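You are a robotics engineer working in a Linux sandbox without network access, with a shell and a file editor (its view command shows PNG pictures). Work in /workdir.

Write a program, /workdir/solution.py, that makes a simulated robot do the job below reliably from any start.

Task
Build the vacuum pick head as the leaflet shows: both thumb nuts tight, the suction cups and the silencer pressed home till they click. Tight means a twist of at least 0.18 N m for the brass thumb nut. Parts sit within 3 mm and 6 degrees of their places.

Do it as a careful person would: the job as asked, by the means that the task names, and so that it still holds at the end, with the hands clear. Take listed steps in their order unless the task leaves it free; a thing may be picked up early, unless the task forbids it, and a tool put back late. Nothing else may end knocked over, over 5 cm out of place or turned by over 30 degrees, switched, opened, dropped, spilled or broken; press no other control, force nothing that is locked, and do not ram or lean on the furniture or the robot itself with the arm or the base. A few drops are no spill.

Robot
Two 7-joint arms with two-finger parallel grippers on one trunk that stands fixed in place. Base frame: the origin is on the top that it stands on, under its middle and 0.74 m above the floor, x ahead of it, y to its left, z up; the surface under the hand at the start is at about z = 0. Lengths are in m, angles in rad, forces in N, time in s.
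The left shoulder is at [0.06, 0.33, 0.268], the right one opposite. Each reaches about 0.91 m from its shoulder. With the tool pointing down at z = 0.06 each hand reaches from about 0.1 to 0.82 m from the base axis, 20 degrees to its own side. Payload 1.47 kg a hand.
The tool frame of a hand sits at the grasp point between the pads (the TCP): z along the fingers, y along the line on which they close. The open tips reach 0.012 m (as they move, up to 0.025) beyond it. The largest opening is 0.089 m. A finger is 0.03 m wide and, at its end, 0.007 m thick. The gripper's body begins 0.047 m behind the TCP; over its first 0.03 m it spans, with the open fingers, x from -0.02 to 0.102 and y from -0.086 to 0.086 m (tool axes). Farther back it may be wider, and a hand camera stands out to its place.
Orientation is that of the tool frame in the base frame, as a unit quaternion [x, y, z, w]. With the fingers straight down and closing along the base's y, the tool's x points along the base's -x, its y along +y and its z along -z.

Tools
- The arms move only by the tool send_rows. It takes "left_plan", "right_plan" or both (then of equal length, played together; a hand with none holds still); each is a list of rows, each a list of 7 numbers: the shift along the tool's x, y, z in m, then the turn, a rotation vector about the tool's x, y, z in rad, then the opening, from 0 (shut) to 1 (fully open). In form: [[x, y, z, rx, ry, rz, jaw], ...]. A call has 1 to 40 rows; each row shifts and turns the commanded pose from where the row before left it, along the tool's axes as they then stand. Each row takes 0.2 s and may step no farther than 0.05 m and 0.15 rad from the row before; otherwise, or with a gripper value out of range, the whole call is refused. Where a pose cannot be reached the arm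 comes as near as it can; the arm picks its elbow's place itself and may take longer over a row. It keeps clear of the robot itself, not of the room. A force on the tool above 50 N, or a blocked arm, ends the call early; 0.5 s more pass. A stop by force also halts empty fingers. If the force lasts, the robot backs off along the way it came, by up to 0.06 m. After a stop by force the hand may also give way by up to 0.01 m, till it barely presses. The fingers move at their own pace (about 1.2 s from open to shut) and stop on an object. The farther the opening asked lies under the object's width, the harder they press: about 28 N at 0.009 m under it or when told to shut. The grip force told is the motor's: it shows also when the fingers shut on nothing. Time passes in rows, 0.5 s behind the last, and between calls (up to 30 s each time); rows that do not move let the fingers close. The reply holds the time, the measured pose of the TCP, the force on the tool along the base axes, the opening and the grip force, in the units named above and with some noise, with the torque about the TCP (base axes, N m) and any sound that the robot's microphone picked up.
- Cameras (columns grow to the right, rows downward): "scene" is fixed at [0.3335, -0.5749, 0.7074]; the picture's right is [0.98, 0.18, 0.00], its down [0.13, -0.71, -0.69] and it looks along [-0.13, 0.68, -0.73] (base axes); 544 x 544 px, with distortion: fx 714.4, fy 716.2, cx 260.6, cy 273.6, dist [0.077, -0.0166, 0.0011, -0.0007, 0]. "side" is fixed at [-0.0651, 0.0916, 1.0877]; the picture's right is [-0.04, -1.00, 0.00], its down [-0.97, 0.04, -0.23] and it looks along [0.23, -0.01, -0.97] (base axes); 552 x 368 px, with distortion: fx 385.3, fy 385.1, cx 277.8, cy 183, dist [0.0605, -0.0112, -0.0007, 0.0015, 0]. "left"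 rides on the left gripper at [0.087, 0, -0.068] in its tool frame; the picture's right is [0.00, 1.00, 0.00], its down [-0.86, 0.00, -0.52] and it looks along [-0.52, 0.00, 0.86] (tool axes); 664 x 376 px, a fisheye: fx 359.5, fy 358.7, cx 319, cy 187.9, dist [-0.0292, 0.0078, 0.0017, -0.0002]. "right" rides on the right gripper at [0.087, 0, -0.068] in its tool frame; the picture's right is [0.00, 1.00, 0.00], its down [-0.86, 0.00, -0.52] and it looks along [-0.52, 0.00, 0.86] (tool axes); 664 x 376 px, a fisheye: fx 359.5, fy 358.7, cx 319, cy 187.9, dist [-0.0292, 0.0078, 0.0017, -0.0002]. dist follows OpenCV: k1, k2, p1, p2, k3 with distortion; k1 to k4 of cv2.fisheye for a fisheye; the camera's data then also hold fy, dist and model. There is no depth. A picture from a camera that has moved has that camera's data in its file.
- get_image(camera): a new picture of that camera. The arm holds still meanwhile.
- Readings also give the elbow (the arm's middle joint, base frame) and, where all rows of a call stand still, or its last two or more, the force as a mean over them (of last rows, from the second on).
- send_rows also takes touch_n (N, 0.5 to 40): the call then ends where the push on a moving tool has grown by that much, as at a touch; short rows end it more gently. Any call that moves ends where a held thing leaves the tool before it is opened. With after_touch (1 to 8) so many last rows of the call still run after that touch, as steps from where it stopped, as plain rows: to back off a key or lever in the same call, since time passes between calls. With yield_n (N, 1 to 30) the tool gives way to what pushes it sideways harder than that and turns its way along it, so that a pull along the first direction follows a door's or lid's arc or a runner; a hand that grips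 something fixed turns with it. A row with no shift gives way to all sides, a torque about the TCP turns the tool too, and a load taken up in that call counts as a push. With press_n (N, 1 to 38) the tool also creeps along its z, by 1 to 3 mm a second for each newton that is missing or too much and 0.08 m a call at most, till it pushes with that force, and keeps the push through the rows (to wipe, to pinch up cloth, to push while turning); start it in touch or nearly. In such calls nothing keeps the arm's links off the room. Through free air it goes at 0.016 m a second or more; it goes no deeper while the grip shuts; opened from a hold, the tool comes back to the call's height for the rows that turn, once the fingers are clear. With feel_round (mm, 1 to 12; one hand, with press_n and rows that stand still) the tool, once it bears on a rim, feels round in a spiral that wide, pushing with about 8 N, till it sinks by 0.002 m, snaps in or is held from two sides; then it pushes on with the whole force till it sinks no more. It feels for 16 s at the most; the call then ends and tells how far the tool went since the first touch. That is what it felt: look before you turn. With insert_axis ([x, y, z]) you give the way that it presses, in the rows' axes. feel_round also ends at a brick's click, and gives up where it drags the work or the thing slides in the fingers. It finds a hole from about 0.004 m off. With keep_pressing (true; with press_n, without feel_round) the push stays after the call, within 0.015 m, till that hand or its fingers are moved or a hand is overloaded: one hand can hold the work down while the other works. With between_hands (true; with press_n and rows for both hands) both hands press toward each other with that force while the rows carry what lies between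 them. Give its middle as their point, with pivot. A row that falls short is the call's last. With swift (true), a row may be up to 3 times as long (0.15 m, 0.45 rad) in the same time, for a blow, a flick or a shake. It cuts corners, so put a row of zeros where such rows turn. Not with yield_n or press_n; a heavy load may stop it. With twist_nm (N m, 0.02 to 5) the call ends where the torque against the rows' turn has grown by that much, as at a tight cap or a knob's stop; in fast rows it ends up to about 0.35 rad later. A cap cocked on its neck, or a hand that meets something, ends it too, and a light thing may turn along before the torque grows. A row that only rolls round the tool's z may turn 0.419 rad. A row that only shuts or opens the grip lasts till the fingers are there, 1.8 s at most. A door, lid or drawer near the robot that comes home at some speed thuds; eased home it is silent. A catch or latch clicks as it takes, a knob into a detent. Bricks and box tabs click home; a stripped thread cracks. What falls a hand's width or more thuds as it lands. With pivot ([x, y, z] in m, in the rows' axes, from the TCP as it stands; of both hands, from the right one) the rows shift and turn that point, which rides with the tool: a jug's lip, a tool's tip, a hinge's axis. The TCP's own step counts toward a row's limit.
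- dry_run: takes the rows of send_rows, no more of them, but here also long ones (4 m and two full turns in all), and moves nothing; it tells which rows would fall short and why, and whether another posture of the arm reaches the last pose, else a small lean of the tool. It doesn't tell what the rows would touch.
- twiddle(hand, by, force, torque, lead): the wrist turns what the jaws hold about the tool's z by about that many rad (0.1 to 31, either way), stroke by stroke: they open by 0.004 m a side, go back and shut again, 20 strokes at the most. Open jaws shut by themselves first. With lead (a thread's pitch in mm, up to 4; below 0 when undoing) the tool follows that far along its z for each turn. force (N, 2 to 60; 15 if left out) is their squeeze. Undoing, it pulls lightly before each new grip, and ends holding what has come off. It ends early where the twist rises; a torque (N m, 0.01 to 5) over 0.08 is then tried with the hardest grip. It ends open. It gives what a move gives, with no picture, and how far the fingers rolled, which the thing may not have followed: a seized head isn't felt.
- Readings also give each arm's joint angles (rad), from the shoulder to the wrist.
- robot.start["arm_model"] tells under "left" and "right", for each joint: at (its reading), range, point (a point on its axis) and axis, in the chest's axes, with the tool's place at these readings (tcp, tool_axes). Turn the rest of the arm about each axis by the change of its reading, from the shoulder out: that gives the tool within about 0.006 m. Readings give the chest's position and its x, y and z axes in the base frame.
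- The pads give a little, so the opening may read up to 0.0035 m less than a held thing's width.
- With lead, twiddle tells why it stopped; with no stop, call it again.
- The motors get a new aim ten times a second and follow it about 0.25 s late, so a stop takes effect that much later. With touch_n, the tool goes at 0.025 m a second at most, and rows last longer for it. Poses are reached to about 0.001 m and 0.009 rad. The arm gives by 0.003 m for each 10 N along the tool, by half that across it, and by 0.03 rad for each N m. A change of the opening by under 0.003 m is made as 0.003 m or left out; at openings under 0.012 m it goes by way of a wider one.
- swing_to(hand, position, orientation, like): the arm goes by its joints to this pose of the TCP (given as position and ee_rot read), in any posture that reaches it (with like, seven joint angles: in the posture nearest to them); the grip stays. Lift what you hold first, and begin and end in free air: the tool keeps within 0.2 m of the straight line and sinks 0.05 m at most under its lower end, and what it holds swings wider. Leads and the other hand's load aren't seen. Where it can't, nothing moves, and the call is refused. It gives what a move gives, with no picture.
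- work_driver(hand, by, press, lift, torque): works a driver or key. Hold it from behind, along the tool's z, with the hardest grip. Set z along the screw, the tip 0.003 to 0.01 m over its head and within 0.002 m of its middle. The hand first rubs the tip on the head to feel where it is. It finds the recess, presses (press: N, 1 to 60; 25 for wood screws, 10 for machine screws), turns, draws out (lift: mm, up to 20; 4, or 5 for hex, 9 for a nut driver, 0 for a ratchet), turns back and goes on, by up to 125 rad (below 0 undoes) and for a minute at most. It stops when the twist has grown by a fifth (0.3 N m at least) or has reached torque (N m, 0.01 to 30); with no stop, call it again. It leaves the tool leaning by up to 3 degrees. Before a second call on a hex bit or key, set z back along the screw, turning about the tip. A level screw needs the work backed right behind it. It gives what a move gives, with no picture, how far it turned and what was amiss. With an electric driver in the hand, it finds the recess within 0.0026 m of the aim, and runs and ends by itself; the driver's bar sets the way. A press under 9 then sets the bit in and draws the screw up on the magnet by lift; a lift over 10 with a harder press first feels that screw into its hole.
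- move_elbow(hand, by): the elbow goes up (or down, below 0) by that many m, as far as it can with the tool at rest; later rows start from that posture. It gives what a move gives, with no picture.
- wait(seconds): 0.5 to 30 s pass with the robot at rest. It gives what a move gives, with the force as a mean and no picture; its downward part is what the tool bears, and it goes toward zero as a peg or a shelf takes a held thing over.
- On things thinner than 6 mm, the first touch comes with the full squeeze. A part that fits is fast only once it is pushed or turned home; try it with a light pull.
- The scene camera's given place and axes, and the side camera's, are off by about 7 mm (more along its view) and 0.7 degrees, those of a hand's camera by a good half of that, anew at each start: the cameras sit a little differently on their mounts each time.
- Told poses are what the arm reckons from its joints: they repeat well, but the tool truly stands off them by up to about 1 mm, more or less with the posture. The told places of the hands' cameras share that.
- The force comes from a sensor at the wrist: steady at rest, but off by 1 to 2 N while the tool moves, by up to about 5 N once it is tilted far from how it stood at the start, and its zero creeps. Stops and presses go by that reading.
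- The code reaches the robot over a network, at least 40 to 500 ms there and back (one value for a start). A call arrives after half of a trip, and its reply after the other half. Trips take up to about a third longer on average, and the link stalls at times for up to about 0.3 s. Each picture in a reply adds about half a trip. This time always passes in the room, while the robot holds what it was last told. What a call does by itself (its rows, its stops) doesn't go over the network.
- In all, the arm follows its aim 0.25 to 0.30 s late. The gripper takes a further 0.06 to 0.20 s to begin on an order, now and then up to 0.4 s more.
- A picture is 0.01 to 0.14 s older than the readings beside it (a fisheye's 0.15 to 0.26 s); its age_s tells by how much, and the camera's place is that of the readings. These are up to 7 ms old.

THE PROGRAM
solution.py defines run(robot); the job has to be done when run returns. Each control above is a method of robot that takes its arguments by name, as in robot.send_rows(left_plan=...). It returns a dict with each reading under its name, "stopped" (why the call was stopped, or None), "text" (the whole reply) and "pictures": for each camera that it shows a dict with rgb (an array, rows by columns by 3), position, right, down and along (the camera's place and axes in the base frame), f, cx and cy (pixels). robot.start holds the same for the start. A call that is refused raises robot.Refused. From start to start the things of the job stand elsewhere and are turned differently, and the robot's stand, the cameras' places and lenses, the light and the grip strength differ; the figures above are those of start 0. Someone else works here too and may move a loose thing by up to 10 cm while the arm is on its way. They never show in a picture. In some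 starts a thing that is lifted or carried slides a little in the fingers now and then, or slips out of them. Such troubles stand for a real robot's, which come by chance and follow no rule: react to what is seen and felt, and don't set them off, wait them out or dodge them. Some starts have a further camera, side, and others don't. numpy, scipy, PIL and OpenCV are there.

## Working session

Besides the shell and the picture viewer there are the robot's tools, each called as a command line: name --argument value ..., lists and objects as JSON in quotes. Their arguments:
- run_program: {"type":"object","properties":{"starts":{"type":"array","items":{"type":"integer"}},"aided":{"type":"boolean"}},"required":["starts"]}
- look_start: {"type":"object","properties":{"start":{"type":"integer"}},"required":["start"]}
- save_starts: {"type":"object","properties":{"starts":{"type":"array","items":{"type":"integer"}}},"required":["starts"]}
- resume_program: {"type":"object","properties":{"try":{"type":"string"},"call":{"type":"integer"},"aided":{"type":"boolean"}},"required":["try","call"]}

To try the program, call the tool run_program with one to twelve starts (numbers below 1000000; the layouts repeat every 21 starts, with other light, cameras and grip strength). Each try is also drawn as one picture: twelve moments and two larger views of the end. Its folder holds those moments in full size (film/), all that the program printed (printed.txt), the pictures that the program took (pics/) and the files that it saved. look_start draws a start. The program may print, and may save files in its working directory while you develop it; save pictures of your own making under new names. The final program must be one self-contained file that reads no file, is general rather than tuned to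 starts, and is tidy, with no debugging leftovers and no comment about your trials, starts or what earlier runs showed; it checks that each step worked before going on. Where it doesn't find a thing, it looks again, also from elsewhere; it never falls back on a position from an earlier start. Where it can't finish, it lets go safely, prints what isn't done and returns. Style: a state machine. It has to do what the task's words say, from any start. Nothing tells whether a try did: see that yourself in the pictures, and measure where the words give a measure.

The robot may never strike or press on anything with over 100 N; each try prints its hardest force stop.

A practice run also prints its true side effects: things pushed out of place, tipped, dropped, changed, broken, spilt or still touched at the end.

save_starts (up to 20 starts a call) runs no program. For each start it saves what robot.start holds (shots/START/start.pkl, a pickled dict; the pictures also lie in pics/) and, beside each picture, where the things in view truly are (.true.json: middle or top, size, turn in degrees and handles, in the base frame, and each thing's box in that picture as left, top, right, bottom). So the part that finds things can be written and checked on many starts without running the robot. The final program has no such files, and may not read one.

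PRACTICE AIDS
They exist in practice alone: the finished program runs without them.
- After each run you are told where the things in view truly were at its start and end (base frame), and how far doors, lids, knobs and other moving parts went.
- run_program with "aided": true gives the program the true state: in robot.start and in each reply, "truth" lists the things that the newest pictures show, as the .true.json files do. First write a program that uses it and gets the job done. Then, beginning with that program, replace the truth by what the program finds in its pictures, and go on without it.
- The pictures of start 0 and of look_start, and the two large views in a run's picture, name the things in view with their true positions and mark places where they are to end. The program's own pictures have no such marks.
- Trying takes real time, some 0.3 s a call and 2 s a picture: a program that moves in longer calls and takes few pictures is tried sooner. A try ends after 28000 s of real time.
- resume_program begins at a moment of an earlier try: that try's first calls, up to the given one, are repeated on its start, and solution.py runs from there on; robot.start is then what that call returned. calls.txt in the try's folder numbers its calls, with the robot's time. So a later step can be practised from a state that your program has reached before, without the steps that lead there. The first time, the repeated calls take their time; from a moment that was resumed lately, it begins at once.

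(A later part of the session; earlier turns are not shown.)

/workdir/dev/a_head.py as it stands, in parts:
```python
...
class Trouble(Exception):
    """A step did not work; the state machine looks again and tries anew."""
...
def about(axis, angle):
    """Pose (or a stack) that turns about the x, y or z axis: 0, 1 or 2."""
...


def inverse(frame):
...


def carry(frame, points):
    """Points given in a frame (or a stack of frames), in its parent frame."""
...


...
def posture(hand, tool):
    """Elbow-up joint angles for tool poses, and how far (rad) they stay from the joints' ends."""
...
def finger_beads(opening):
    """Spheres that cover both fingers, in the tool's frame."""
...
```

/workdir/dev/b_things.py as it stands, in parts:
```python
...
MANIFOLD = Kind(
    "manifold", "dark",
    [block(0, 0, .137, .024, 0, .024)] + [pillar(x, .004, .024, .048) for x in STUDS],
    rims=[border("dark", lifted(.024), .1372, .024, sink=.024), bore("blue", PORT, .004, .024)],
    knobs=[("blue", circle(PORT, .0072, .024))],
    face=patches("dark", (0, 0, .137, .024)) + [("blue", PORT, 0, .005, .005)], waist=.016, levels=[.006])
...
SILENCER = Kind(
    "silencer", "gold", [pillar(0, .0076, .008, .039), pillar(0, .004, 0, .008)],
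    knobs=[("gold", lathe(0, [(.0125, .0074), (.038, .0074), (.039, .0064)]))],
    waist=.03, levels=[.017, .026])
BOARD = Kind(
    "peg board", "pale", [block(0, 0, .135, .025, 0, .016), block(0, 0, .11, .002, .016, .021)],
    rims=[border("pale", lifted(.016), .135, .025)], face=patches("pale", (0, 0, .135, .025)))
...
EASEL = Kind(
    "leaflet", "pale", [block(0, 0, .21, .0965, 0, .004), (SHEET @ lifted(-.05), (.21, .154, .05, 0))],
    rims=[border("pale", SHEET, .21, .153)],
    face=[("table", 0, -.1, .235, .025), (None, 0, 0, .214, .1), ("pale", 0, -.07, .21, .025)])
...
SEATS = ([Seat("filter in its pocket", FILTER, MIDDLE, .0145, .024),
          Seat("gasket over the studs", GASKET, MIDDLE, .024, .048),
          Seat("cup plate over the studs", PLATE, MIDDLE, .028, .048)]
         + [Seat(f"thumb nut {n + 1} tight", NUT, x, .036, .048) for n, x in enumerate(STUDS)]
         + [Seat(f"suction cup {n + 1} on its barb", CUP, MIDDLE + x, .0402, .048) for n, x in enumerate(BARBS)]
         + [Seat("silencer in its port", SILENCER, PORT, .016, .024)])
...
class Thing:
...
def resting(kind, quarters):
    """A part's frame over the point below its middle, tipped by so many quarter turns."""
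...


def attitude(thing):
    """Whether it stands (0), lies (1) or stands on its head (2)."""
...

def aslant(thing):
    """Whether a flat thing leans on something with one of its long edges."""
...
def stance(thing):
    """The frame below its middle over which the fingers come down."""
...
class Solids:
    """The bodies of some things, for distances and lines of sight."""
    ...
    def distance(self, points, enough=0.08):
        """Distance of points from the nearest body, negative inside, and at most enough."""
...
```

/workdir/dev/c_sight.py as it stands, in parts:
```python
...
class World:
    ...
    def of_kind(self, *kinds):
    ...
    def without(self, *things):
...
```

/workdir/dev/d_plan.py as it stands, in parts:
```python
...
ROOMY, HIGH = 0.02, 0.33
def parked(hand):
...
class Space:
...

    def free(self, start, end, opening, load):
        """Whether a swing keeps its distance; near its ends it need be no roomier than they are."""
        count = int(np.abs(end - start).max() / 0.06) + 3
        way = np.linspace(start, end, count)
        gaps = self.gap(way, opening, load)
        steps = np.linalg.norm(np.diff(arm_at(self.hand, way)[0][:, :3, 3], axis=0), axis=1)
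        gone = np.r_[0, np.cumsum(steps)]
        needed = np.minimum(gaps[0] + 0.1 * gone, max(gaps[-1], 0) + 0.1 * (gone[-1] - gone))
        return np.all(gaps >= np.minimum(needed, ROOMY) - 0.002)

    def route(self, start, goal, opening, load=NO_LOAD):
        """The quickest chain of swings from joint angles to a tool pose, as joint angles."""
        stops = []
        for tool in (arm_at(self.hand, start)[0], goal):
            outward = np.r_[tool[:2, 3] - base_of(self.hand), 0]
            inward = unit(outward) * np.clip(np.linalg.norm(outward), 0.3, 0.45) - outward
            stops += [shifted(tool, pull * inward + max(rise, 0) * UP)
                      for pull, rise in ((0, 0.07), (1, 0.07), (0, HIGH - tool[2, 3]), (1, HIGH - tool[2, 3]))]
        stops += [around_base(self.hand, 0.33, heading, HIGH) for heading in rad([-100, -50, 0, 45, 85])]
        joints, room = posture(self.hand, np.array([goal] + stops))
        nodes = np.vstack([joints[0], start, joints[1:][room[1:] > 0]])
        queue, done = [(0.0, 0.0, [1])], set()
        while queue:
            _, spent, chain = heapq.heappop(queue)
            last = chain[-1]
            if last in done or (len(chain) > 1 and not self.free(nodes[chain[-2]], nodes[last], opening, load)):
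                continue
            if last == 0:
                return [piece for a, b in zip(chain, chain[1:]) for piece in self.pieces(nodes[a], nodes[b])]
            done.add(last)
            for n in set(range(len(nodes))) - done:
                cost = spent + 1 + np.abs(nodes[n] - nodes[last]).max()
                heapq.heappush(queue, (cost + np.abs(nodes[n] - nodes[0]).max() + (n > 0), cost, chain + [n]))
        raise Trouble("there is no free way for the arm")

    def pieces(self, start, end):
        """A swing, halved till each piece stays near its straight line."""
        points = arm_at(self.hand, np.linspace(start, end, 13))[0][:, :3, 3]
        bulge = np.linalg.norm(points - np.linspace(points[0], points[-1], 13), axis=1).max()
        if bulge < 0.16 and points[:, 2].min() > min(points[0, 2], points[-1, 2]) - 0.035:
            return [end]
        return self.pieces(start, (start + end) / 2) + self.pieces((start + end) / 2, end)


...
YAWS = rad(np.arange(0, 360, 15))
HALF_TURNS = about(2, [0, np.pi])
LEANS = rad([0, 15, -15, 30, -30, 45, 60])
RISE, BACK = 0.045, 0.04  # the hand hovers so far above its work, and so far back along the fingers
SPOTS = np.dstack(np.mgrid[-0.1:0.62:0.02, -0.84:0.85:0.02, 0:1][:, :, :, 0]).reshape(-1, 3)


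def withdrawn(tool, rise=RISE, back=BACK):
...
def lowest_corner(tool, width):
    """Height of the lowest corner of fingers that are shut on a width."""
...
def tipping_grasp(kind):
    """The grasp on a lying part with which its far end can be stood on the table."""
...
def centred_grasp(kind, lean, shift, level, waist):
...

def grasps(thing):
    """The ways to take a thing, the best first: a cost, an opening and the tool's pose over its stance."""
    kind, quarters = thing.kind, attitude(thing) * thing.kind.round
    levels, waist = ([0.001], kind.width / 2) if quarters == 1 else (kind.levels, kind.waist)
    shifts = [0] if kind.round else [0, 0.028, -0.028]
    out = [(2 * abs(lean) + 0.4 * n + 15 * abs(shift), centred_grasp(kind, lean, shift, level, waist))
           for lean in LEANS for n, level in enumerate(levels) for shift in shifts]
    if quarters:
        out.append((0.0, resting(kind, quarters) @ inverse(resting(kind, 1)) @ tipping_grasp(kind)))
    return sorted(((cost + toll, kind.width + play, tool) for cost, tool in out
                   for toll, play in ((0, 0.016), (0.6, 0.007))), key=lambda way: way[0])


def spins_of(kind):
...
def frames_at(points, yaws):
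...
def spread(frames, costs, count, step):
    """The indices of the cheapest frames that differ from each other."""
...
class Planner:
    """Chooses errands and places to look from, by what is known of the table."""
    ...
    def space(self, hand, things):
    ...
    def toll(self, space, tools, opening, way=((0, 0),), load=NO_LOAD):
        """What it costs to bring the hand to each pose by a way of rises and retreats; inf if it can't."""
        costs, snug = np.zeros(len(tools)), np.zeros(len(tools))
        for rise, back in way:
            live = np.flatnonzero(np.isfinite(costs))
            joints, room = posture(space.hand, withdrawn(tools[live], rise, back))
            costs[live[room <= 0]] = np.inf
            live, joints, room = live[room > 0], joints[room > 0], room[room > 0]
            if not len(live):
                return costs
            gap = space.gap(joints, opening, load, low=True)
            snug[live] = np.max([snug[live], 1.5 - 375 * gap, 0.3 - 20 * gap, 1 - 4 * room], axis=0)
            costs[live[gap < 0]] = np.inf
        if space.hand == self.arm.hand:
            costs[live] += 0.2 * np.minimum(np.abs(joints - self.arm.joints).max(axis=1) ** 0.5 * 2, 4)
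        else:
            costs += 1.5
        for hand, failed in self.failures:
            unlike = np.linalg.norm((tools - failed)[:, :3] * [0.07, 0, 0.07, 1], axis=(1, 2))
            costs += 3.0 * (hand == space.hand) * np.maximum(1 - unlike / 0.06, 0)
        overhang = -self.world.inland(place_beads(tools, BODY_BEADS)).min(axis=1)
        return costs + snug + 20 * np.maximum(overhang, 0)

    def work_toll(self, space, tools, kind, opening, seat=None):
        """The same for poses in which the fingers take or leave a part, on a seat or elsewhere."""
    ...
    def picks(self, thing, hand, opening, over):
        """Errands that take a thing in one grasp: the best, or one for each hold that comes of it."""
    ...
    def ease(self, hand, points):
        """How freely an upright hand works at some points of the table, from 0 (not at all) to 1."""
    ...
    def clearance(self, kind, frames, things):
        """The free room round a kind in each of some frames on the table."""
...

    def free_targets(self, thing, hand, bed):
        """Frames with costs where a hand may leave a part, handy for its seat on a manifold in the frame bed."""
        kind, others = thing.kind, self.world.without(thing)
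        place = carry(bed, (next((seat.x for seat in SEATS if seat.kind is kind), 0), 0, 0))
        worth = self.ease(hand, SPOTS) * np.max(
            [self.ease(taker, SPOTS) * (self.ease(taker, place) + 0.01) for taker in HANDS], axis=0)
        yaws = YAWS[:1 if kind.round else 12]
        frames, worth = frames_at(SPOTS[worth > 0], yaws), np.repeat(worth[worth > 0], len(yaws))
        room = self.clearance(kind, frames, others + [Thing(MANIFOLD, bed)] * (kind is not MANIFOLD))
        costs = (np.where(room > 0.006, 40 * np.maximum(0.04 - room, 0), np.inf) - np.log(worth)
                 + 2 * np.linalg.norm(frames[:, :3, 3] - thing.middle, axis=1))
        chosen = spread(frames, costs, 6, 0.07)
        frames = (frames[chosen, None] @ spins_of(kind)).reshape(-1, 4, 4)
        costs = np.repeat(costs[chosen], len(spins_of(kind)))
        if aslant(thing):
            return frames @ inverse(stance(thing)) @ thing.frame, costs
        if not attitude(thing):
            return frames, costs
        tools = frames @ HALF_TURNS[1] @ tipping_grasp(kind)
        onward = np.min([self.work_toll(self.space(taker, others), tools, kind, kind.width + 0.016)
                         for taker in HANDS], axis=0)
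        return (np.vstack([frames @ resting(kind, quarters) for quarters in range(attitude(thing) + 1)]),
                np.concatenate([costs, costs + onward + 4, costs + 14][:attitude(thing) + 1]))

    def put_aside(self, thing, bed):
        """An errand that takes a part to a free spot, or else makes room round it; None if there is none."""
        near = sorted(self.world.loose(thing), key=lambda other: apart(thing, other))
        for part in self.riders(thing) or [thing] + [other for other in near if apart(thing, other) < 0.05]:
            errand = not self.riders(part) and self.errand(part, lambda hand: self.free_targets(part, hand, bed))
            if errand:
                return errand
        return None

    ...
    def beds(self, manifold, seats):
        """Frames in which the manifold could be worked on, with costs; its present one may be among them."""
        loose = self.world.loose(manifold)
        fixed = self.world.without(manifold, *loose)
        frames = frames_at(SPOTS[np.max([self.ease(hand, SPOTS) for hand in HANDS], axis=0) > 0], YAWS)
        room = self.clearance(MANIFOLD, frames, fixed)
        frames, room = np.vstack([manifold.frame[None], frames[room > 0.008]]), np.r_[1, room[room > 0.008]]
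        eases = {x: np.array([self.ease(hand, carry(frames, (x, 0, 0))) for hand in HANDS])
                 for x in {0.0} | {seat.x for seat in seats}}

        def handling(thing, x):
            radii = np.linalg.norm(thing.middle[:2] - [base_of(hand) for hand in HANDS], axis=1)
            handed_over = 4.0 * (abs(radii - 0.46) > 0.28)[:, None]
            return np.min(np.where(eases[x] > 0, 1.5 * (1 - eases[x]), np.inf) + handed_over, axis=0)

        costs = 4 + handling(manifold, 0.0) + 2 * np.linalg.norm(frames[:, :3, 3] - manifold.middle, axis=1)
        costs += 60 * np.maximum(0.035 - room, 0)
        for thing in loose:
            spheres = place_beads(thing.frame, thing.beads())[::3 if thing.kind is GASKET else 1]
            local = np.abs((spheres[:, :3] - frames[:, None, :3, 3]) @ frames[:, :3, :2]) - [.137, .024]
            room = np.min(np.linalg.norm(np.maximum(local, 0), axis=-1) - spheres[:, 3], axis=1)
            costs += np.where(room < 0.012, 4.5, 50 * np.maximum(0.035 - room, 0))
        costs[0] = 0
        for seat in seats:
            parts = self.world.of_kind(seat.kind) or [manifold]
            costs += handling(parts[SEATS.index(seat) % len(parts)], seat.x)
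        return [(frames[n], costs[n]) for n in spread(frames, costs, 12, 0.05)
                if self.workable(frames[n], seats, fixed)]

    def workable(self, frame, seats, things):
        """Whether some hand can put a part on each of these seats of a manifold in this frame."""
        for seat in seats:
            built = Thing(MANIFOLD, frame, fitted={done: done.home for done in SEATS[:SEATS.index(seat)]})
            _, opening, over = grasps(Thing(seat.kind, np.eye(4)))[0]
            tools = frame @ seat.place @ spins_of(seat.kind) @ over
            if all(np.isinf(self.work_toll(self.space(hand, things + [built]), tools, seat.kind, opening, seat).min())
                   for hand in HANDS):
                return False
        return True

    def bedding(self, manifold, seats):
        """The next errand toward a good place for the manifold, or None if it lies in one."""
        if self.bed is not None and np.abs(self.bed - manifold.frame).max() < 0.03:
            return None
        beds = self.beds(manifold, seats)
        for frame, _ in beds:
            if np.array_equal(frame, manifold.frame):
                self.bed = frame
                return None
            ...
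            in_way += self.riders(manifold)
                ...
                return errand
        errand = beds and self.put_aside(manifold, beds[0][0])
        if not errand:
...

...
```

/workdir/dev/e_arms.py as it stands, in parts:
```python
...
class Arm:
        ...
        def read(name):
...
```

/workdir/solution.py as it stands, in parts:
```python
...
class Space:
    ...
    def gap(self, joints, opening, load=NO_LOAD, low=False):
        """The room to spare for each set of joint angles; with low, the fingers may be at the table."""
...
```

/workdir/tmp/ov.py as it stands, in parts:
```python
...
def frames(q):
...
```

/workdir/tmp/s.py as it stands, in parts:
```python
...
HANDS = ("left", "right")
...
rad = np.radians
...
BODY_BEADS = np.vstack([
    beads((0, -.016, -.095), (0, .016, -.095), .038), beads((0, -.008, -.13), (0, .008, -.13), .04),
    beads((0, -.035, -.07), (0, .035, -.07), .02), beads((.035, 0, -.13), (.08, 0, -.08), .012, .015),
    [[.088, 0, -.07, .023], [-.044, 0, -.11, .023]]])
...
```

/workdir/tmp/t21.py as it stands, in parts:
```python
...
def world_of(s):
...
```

```bash
cd /workdir; python - <<'EOF'
p='dev/d_plan.py';s=open(p).read()
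s=s.replace("def free(self, start, end, opening, load):","def free(self, start, end, opening, load, margin):")
s=s.replace("np.minimum(needed, ROOMY) - 0.002)","np.minimum(needed, margin) - 0.002)")
old=s[s.index("        queue, done = [(0.0, 0.0, [1])], set()"):s.index("    def pieces(self")]
new='''        for margin in (ROOMY, 0.01, 0.003):
            queue, done = [(0.0, 0.0, [1])], set()
            while queue:
                _, spent, chain = heapq.heappop(queue)
                last = chain[-1]
                if last in done or (done and not self.free(nodes[chain[-2]], nodes[last], opening, load, margin)):
                    continue
                if last == 0:
                    return [piece for a, b in zip(chain, chain[1:]) for piece in self.pieces(nodes[a], nodes[b])]
                done.add(last)
                for n in set(range(len(nodes))) - done:
                    cost = spent + 1 + np.abs(nodes[n] - nodes[last]).max()
                    heapq.heappush(queue, (cost + np.abs(nodes[n] - nodes[0]).max() + (n > 0), cost, chain + [n]))
        raise Trouble("there is no free way for the arm")

'''
s=s.replace(old,new)
s=s.replace('''        """Frames in which the manifold could be worked on, with costs; its present one may be among them."""''','''        """Frames in which the manifold could be worked on, the best first; its present one may be among them."""''')
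s=s.replace('''        return [(frames[n], costs[n]) for n in spread(frames, costs, 12, 0.05)
                if self.workable(frames[n], seats, fixed)]
''','''        return (frames[n] for n in spread(frames, costs, 16, 0.05) if self.workable(frames[n], seats, fixed))
''')
s=s.replace('''        beds = self.beds(manifold, seats)
        for frame, _ in beds:
            if np.array_equal''','''        beds = []
        for frame in self.beds(manifold, seats):
            beds.append(frame)
            if np.array_equal''')
s=s.replace("self.put_aside(manifold, beds[0][0])","self.put_aside(manifold, beds[0])")
open(p,'w').write(s)
EOF
export OMP_NUM_THREADS=1; python tmp/t21.py tmp/m.png $(seq 0 11) > tmp/o0 & python tmp/t21.py tmp/m1.png $(seq 12 20) > tmp/o1; wait; cat tmp/o0 tmp/o1
```

```text
0 14s n=16 sw=39 Lman*@-15 Lfil@-30 Lgas@-15 Lpla* Lpla Lnut Lnut*@45 Lnut Lcup@-15 Lcup@-30 Lcup Lcup@15 Rcup*@45n:13 Rcup*@60 Rcup@-15 Rsil@-30
1 14s n=14 sw=36 Rman*@30 Rfil Rgas Rpla@20 Rnut*@-30 Rnut Rnut*@-30 Rnut Rcup@-30 Rcup@-15 Rcup@-15 Rcup@-15 Rcup@-15 Rsil@-30
2 9s n=12 sw=38 Lman*@-15 Lfil@-15 Lgas@-15 Lpla@-11 Lnut Rnut Rcup Rcup@-15 Rcup Rcup Rcup Rsil
3 11s n=12 sw=48 Lman*@-15 Rfil Lgas@-15 Lpla@-15 Lnut Lnut Lcup Lcup@-15 Lcup@15 Lcup@15 Lcup@15 TROUBLE there is no way to bring a silencer to its seat
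4 15s n=14 sw=40 Rman* Rfil*@-30 Rfil Lgas@-15 Lpla@-11 Lnut Lnut*@-15 Lnut Lcup Lcup Lcup Lcup Lcup Lsil@15
5 13s n=14 sw=40 Rman* Rcup*@-30 Rfil@-15 Rgas Rpla Rnut Rnut*@-30 Rnut Rcup Rcup@-30 Lcup Lcup@-30 Lcup Lsil
6 10s n=12 sw=44 Rman*@-15 Rfil@-15 Rgas Rpla@25 Rnut Rnut Rcup Rcup Rcup Rcup Rcup Rsil
7 10s n=12 sw=36 Rman*@30 Rfil Rgas Rpla Rnut Lnut Lcup Lcup@-15 Rcup Rcup@-15 Rcup@-15 Rsil
8 9s n=13 sw=35 Rman* Lfil@-15:5 Lgas@-15 Lpla@-15 Lnut Lnut*@-15 Lnut Lcup Lcup@-15 Lcup@-15 Lcup@-15 Lcup@-15 Lsil
9 11s n=14 sw=30 Lman*@-15 Lcup* Lfil Lgas Lpla Lnut Lnut*@-15 Lnut Lcup Lcup Lcup Lcup@-15 Lcup@-15 Lsil@-15
10 6s n=12 sw=30 Lman* Lfil@15 Rgas Rpla Rnut Rnut Rcup Rcup@-15 Rcup Rcup Rcup@-15 Rsil@-15
11 6s n=12 sw=37 Lman*@-15 Rfil Lgas@-15 Lpla@-15 Lnut NO thumb nut Lcup Lcup Lcup Lcup@-15 Lcup@-15 Lsil
12 7s n=12 sw=33 Rman* Rfil Rgas Rpla Rnut Lnut Lcup Lcup@-15 Lcup@-15 Lcup@-15 Lcup@-15 Lsil
13 8s n=13 sw=38 Rman* Rfil@-15 Rgas Rpla*@-4 Rpla Rnut Rnut Rcup@-30 Rcup@-30 Rcup@-30 Rcup@-15 Rcup@-15 Rsil
14 14s n=13 sw=48 Rman*@-15 Rfil Rgas Rpla@-15 Rnut Rnut*@15 Rnut Rcup@-15 Rcup Rcup Rcup@-15 Rcup@-15 Rsil
15 13s n=14 sw=37 Rfil@-30 Rgas@-15n Rpla*@15 Rpla Rnut*@-15 Rnut Rnut*@-30 Rnut Rcup Rcup Rcup@-15 Rcup@-30 Rcup@-15 Rsil@-15
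16 12s n=13 sw=44 Rman*@30n:5 Rfil Rgas Rpla Rnut NO thumb nut Rcup@-30 Rcup Rcup Rcup*@60 Rcup NO suction cup Rsil@-30
17 12s n=13 sw=43 Rman* Rfil Lgas@-15 Lpla* Lpla Lnut Lnut Lcup@-15 Lcup Lcup Lcup@15 Lcup@-15 Lsil@-15
18 12s n=13 sw=43 Rman* Rfil Lgas@-15 Lpla@-15 Lnut Lnut*@-30 Lnut Lcup Lcup Lcup@-15 Lcup Lcup@-15 Lsil@-15
19 46s n=30 sw=67 Lman*@-15 Lfil@-15 Lgas Lpla Rnut Rnut*@-15 Rnut*@-15 Rnut*@-15 Rnut*@-15 Rnut*@-15 Rnut*@-15 Rnut*@-15 Rnut*@-15 Rnut*@-15 Rnut*@-15 Rnut*@-15 Rnut*@-15 Rnut*@-15 Rnut*@-15 Rnut*@-15 Rnut*@-15 Rnut*@-15 Rnut*@-15 Rnut*@-15 Rnut*@-15 Rnut*@-15 Rnut*@-15 Rnut*@-15 Rnut*@-15 Rnut*@-15
20 8s n=13 sw=36 Lman*@-15 Lcup*@-15 Lfil@-15 Lgas@-15 Lpla Lnut Lnut Lcup Lcup Lcup Lcup Lcup@-15 Lsil@-15
```

View /workdir/tmp/m.png

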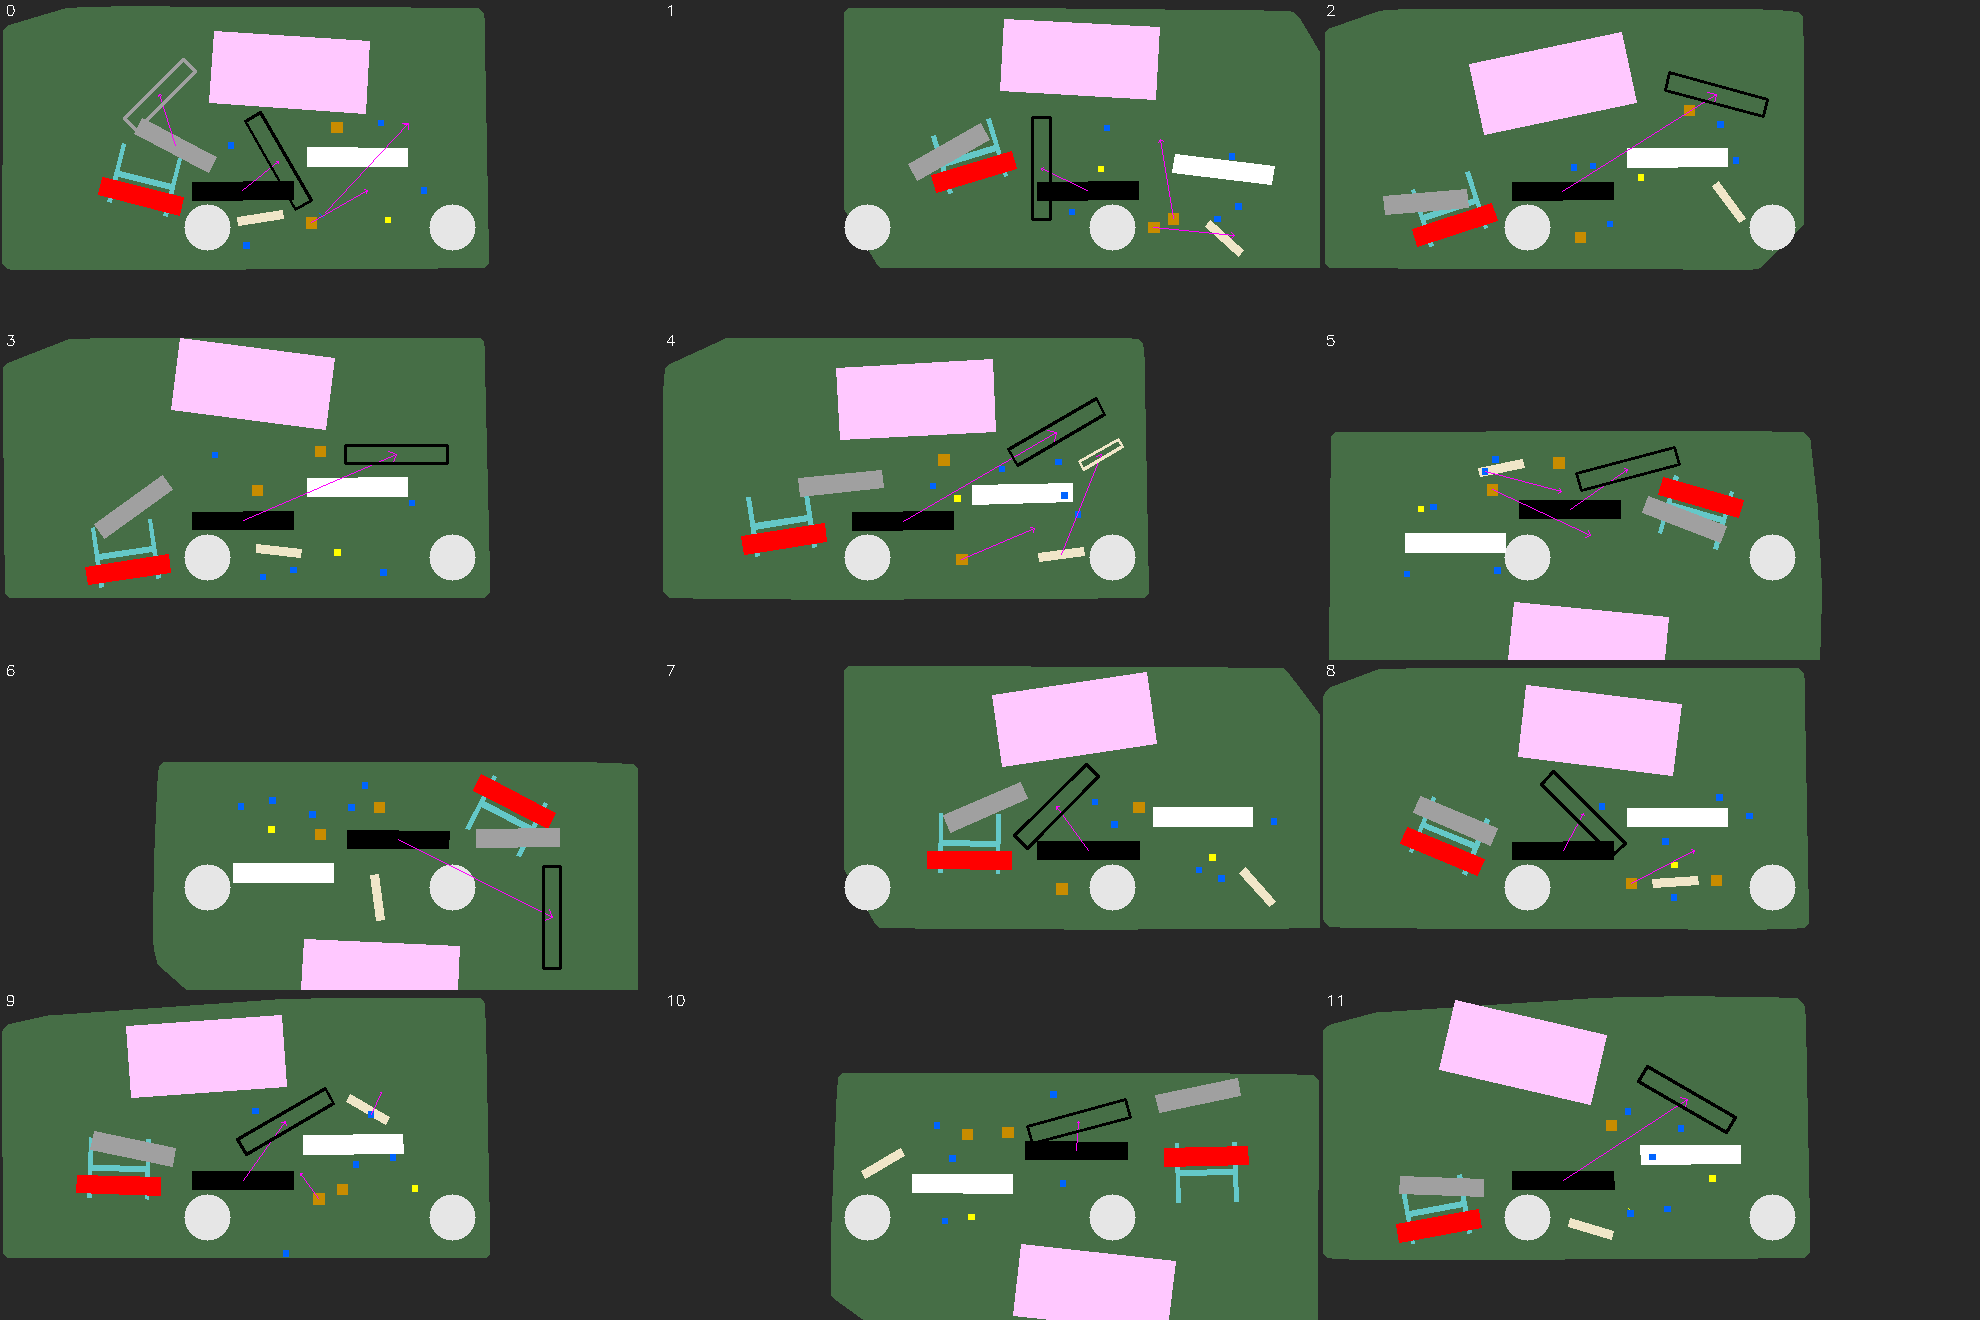

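View /workdir/tmp/m1.png

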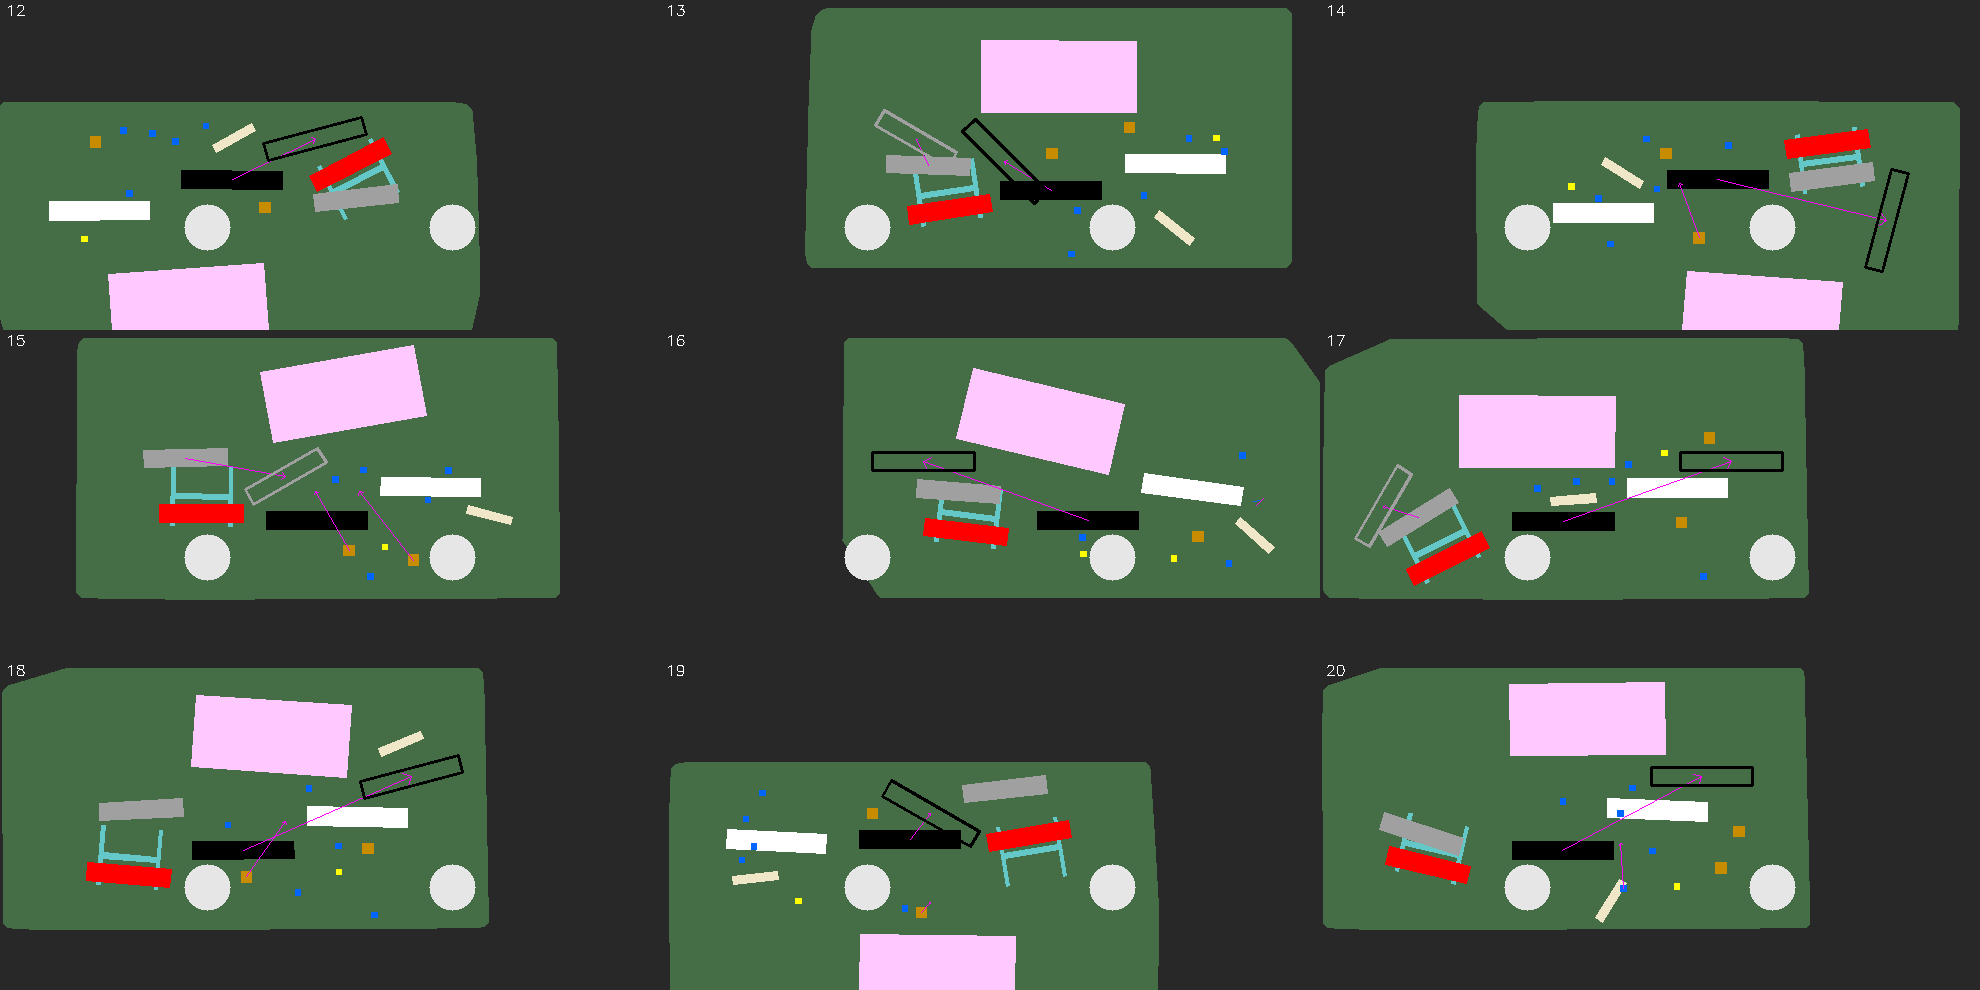

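```bash
cd /workdir; cat > tmp/t23.py <<'EOF'
import sys;s0=int(sys.argv[1])+21
src=open('tmp/t21.py').read().split("if __name__")[0];exec(src)
w=world_of(s0);p=Planner(w)
th=w.of_kind(SILENCER)[0];print(th.middle)
for h in HANDS:
    sp=p.space(h,w.of_kind(EASEL,BOARD))
    for lean in rad([0,15,-15,30,-30,-40,45,60,75]):
        T=stance(th)@about(2,YAWS)@centred_grasp(th.kind,lean,0,.017,.03);g=[]
        for r,b in[(0,0),(0,.02),(0,BACK),(RISE,0),(RISE,BACK)]:
            q,room=posture(h,withdrawn(T,r,b));g.append(np.where(room>0,sp.gap(q,.03,low=True),-1))
        g=np.array(g);n=np.argmax(g.min(0));print(h,round(np.degrees(lean)),np.degrees(YAWS[n]).round(),(g[:,n]*1e3).round())
EOF
export OMP_NUM_THREADS=1; python tmp/t23.py 3
```

```text
[ 0.07420994 -0.0210137   0.0195    ]
left 0 330.0 [-26. -11.  -2.  -2.  -2.]
left 15 195.0 [-13.  -5.  -2. -13.  -6.]
left -15 330.0 [-3. 12. 13.  2.  7.]
left 30 180.0 [-8.  9. 15. -7.  7.]
left -30 330.0 [ 9. 20. 20.  2. 15.]
left -40 330.0 [ 7. 20. 20. -1. 18.]
left 45 150.0 [ 2. 20. 20. -2. 20.]
left 60 150.0 [ 5. 20. 20. -4. 20.]
left 75 150.0 [ -6.  -1.  -3. -10.  19.]
right 0 330.0 [-26. -11.  -2.  -2.  -2.]
right 15 195.0 [-13.  -5.  -2. -13.  -6.]
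right -15 330.0 [-3. 12. 13.  2.  7.]
right 30 180.0 [-8.  9. 15. -7.  7.]
right -30 330.0 [ 9. 20. 20.  2. 15.]
right -40 330.0 [ 7. 20. 20. -1. 18.]
right 45 150.0 [ 2. 20. 20. -2. 20.]
right 60 150.0 [ 5. 20. 20. -4. 20.]
right 75 210.0 [ -6.  -1.  -4. -17.  -0.]
```

```bash
cd /workdir; cat >> tmp/t23.py <<'EOF'
a=p.arm=A();a.hand='left';a.tool=parked('left');a.joints=posture('left',a.tool)[0]
w.things=w.of_kind(EASEL,BOARD,SILENCER)
for c,o,over in grasps(th):
    print(round(c,1),o,round(np.degrees(np.arcsin(over[2,0]))),[round(e.cost,1) for h in HANDS for e in p.picks(th,h,o,over)],(Solids([(th.kind,inverse(over))]).distance(BODY_BEADS[:,:3])-BODY_BEADS[:,3]).min().round(3),end=' | ')
EOF
export OMP_NUM_THREADS=1; python tmp/t23.py 3 | tail -1
```

```text
0.0 0.0312 0 [] 0.04 | 0.4 0.0312 0 [] 0.04 | 0.5 0.0312 15 [] 0.04 | 0.5 0.0312 -15 [] 0.04 | 0.6 0.0222 0 [] 0.04 | 0.9 0.0312 15 [] 0.04 | 0.9 0.0312 -15 [] 0.04 | 1.0 0.0222 0 [] 0.04 | 1.0 0.0312 30 [] 0.04 | 1.0 0.0312 -30 [] 0.04 | 1.1 0.0222 15 [] 0.04 | 1.1 0.0222 -15 [] 0.04 | 1.4 0.0312 30 [] 0.04 | 1.4 0.0312 -30 [] 0.04 | 1.5 0.0222 15 [] 0.04 | 1.5 0.0222 -15 [] 0.04 | 1.6 0.0312 45 [] 0.04 | 1.6 0.0222 30 [] 0.04 | 1.6 0.0222 -30 [] 0.04 | 2.0 0.0312 45 [] 0.04 | 2.0 0.0222 30 [] 0.04 | 2.0 0.0222 -30 [] 0.04 | 2.1 0.0312 60 [] 0.04 | 2.2 0.0222 45 [] 0.04 | 2.5 0.0312 60 [] 0.04 | 2.6 0.0222 45 [] 0.04 | 2.7 0.0222 60 [] 0.04 | 3.1 0.0222 60 [] 0.04 | 
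```

```bash
cd /workdir; cat >> tmp/t23.py <<'EOF'
print()
sp=p.space('left',w.without(th));T=stance(th)@about(2,YAWS)@centred_grasp(th.kind,rad(-30),0,.017,.03)
for r,b in[(0,0),(0,.02),(0,BACK),(RISE,0),(RISE,BACK)]:
    q,room=posture('left',withdrawn(T,r,b));print(room[22].round(2),sp.gap(q,.0312,low=True)[22],sp.gap(q,.0312,finger_beads(.0152),low=True)[22],p.toll(sp,T,.0312,[(r,b)],finger_beads(.0152))[22])
print(p.work_toll(sp,T,th.kind,.0312)[22],lowest_corner(T,.0152)[22])
EOF
export OMP_NUM_THREADS=1; python tmp/t23.py 3 | tail -6; grep -n "def work_toll" -A14 dev/d_plan.py
```

```text
0.4 0.009102871460338988 0.009102871460338988 0.8751919214010123
0.4 0.02 0.02 0.7549733646698615
0.4 0.02 0.02 0.7528163450137086
0.4 0.002328519084796886 -0.00048659877826064514 inf
0.4 0.01546011577407451 0.013182450908107456 0.78830145812317
inf 0.01699999999999999
226:    def work_toll(self, space, tools, kind, opening, seat=None):
227-        """The same for poses in which the fingers take or leave a part, on a seat or elsewhere."""
228-        costs, live = np.full(len(tools), np.inf), lowest_corner(tools, kind.width) > -0.0015
229-        if seat:
230-            tools = above(tools, kind, MANIFOLD.top + 0.002)
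231-            live &= lean_of(tools) < (0.06 if kind is NUT else 0.6)
232-        if live.any():
233-            way = [(0, 0), (0, BACK / 2), (0, BACK), (RISE, 0), (RISE, BACK)]
234-            costs[live] = self.toll(space, tools[live], opening, way, finger_beads(kind.width))
235-        return costs
236-
237-    def picks(self, thing, hand, opening, over):
238-        """Errands that take a thing in one grasp: the best, or one for each hold that comes of it."""
239-        spins = HALF_TURNS if attitude(thing) == 1 else spins_of(thing.kind)
240-        tools = above(stance(thing) @ spins @ over, thing.kind, 0.0006)
```

```bash
cd /workdir; python - <<'EOF'
p='dev/d_plan.py';s=open(p).read()
s=s.replace("way = [(0, 0), (0, BACK / 2), (0, BACK), (RISE, 0), (RISE, BACK)]","way = [(0, 0), (0, BACK / 2), (0, BACK), (RISE if seat else LIFT, 0), (RISE, BACK)]")
s=s.replace("RISE, BACK = 0.045, 0.04  # the hand hovers so far above its work, and so far back along the fingers\n","RISE, BACK = 0.045, 0.04  # the hand hovers so far above its work, and so far back along the fingers\nLIFT = 0.02               # a part leaves and meets the table straight up and down over this height\n")
old=s[s.index("    def free_targets(self"):s.index("    def put_aside(self")]
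new='''    def free_targets(self, thing, hand, bed):
        """Frames with costs where a hand may leave a part, handy for its seat on a manifold in the frame bed."""
        kind, others, spins = thing.kind, self.world.without(thing), spins_of(thing.kind)
        place = carry(bed, (next((seat.x for seat in SEATS if seat.kind is kind), 0), 0, 0))
        wanted = {taker: self.ease(taker, place) + 0.001 for taker in HANDS}
        worth = self.ease(hand, SPOTS) * np.max([self.ease(taker, SPOTS) * wanted[taker] for taker in HANDS], axis=0)
        yaws = YAWS[:1 if kind.round else 12]
        frames, worth = frames_at(SPOTS[worth > 0], yaws), np.repeat(worth[worth > 0], len(yaws))
        room = self.clearance(kind, frames, others + [Thing(MANIFOLD, bed)] * (kind is not MANIFOLD))
        costs = (np.where(room > 0.006, 40 * np.maximum(0.04 - room, 0), np.inf) - np.log(worth)
                 + 2 * np.linalg.norm(frames[:, :3, 3] - thing.middle, axis=1))
        chosen = spread(frames, costs, 7, 0.07)
        frames, costs = (frames[chosen, None] @ spins).reshape(-1, 4, 4), np.repeat(costs[chosen], len(spins))

        def onward(over):
            return np.array([self.work_toll(self.space(taker, others), frames @ over, kind, kind.width + PLAY)
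                             for taker in HANDS])

        taking = onward(upright_grasp(kind)) - np.log([[wanted[taker]] for taker in HANDS])
        upright = costs + np.repeat(taking.reshape(2, -1, len(spins)).min(axis=(0, 2)), len(spins))
        if aslant(thing):
            return frames @ inverse(stance(thing)) @ thing.frame, upright
        if not attitude(thing):
            return frames, upright
        lying = costs + 4 + onward(HALF_TURNS[1] @ tipping_grasp(kind)).min(axis=0)
        return (np.vstack([frames @ resting(kind, quarters) for quarters in range(attitude(thing) + 1)]),
                np.concatenate([upright, lying, costs + 14][:attitude(thing) + 1]))

'''
s=s.replace(old,new)
s=s.replace('''def grasps(thing):''','''def upright_grasp(kind):
    return centred_grasp(kind, 0.0, 0.0, max(kind.levels[0], 0.0), kind.waist)


def grasps(thing):''')
s=s.replace('''            _, opening, over = grasps(Thing(seat.kind, np.eye(4)))[0]
            tools = frame @ seat.place @ spins_of(seat.kind) @ over
''','''            tools, opening = frame @ seat.place @ spins_of(seat.kind) @ upright_grasp(seat.kind), seat.kind.width + PLAY
''')
s=s.replace("((0, 0.016), (0.6, 0.007))","((0, PLAY), (0.6, 0.007))")
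s=s.replace("SPOTS = np","PLAY = 0.016              # the open fingers stand so much wider than a part\nSPOTS = np")
s=s.replace("1 - 4 * room]","1 - 8 * room]")
s=s.replace('''    def work_toll(self, space, tools, kind, opening, seat=None):
        """The same for poses in which the fingers take or leave a part, on a seat or elsewhere."""
        costs, live = np.full(len(tools), np.inf), lowest_corner(tools, kind.width) > -0.0015
''','''    def work_toll(self, space, tools, kind, opening, seat=None):
        """The same for poses in which the fingers take or leave a part, on a seat or elsewhere."""
        costs, live = np.full(len(tools), np.inf), lowest_corner(tools, kind.width) > -0.002
''')
s=s.replace('''            costs[live] = self.toll(space, tools[live], opening, way, finger_beads(kind.width))
''','''            costs[live] = self.toll(space, tools[live], opening, way, finger_beads(kind.width))
''')
open(p,'w').write(s)
EOF
export OMP_NUM_THREADS=1; python tmp/t21.py tmp/m.png $(seq 0 11) > tmp/o0 & python tmp/t21.py tmp/m1.png $(seq 12 20) > tmp/o1; wait; cat tmp/o0 tmp/o1
```

```text
0 13s n=16 sw=39 Lman*@-15 Lfil@-15 Lgas@-15 Lpla* Lpla Lnut Lnut*@30:5 Lnut Lcup@-15 Lcup@-30 Lcup Lcup@-15 Rcup*@45:11 Rcup*@60 Rcup Rsil@-15
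1 12s n=14 sw=34 Rman*@30 Rfil Rgas Rpla@20 Rnut*@-30 Rnut Rnut*@-15 Rnut Rcup@-30 Rcup Rcup Rcup@-15 Rcup@-15 Rsil@-15
2 8s n=12 sw=38 Lman*@-15 Lfil@-15 Lgas@-15 Lpla@-11 Lnut Rnut Rcup Rcup@-15 Rcup Rcup Rcup Rsil
3 9s n=12 sw=44 Lman*@-15 Rfil Lgas@-15 Lpla@-15 Lnut Lnut Lcup Lcup@-15 Lcup@-15 Lcup@-15 Lcup Lsil@-30
4 12s n=14 sw=40 Rman* Rfil*@-30 Rfil Lgas@-15 Lpla@-11 Lnut Lnut*@-15 Lnut Lcup Lcup Lcup Lcup Lcup Lsil@15
5 13s n=14 sw=40 Rman* Rcup*@-30 Rfil@-15 Rgas Rpla Rnut Rnut*@-30 Rnut Rcup Rcup@-30 Lcup Lcup@-30 Lcup Lsil
6 9s n=12 sw=44 Rman*@-15 Rfil@30 Rgas Rpla@25 Rnut Rnut Rcup Rcup Rcup Rcup Rcup Rsil
7 10s n=12 sw=40 Rman*@30 Rfil Rgas Rpla Rnut Lnut Lcup Lcup@15 Rcup Rcup Rcup Rsil
8 10s n=13 sw=34 Rman* Lfil@-15:5 Lgas Lpla Lnut Lnut*@-15 Lnut Lcup Lcup Lcup@-15 Lcup Lcup Lsil
9 13s n=14 sw=31 Lman*@-15 Lcup* Lfil Lgas Lpla Lnut Lnut*@-15 Lnut Lcup Lcup Lcup Lcup@15 Lcup@-15 Lsil@-15
10 5s n=12 sw=30 Lman* Lfil@15 Rgas Rpla Rnut Rnut Rcup Rcup@-15 Rcup Rcup Rcup@-15 Rsil@-15
11 6s n=12 sw=36 Lman*@-15 Rfil Lgas Lpla Lnut NO thumb nut Lcup Lcup Lcup Lcup@-15 Lcup@-15 Lsil
12 6s n=12 sw=33 Rman* Rfil Rgas Rpla Rnut Lnut Lcup Lcup Lcup Lcup Lcup@15 Lsil
13 7s n=13 sw=39 Rman* Rfil@-15 Rgas Rpla*@-4 Rpla Rnut Rnut Rcup@-30 Rcup@-30 Rcup@-30 Rcup Rcup@-15 Rsil
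14 12s n=13 sw=44 Rman*@-15 Rfil Rgas Rpla@-15 Rnut Rnut*@-15 Rnut Rcup Rcup Rcup Rcup@-15 Rcup@-15 Rsil
15 13s n=14 sw=36 Rfil@-30 Rgas@-15n Rpla*@15 Rpla Rnut*@-15 Rnut Rnut*@-30 Rnut Rcup Rcup Rcup@-15 Rcup@-15 Rcup Rsil@-15
16 11s n=13 sw=44 Rman*@30n:5 Rfil Rgas Rpla Rnut NO thumb nut Rcup@-30 Rcup Rcup Rcup*@60 Rcup NO suction cup Rsil@-30
17 10s n=13 sw=43 Rman* Rfil Lgas@-15 Lpla* Lpla Lnut Lnut Lcup@-15 Lcup Lcup Lcup Lcup@15 Lsil@15
18 11s n=13 sw=41 Rman* Rfil Lgas@-15 Lpla Lnut Lnut*@-30 Lnut Lcup Lcup Lcup@-15 Lcup@-15 Lcup@-15 Lsil@-15
19 13s n=13 sw=38 Lman*@-15 Lfil Lgas Lpla Rnut Rnut*@-15 Rnut Rcup@-15 Lcup Lcup Lcup Lcup Lsil@15
20 9s n=13 sw=36 Lman*@-15 Lcup*@-15 Lfil@-15 Lgas Lpla Lnut Lnut Lcup Lcup Lcup Lcup Lcup Lsil@-15
```

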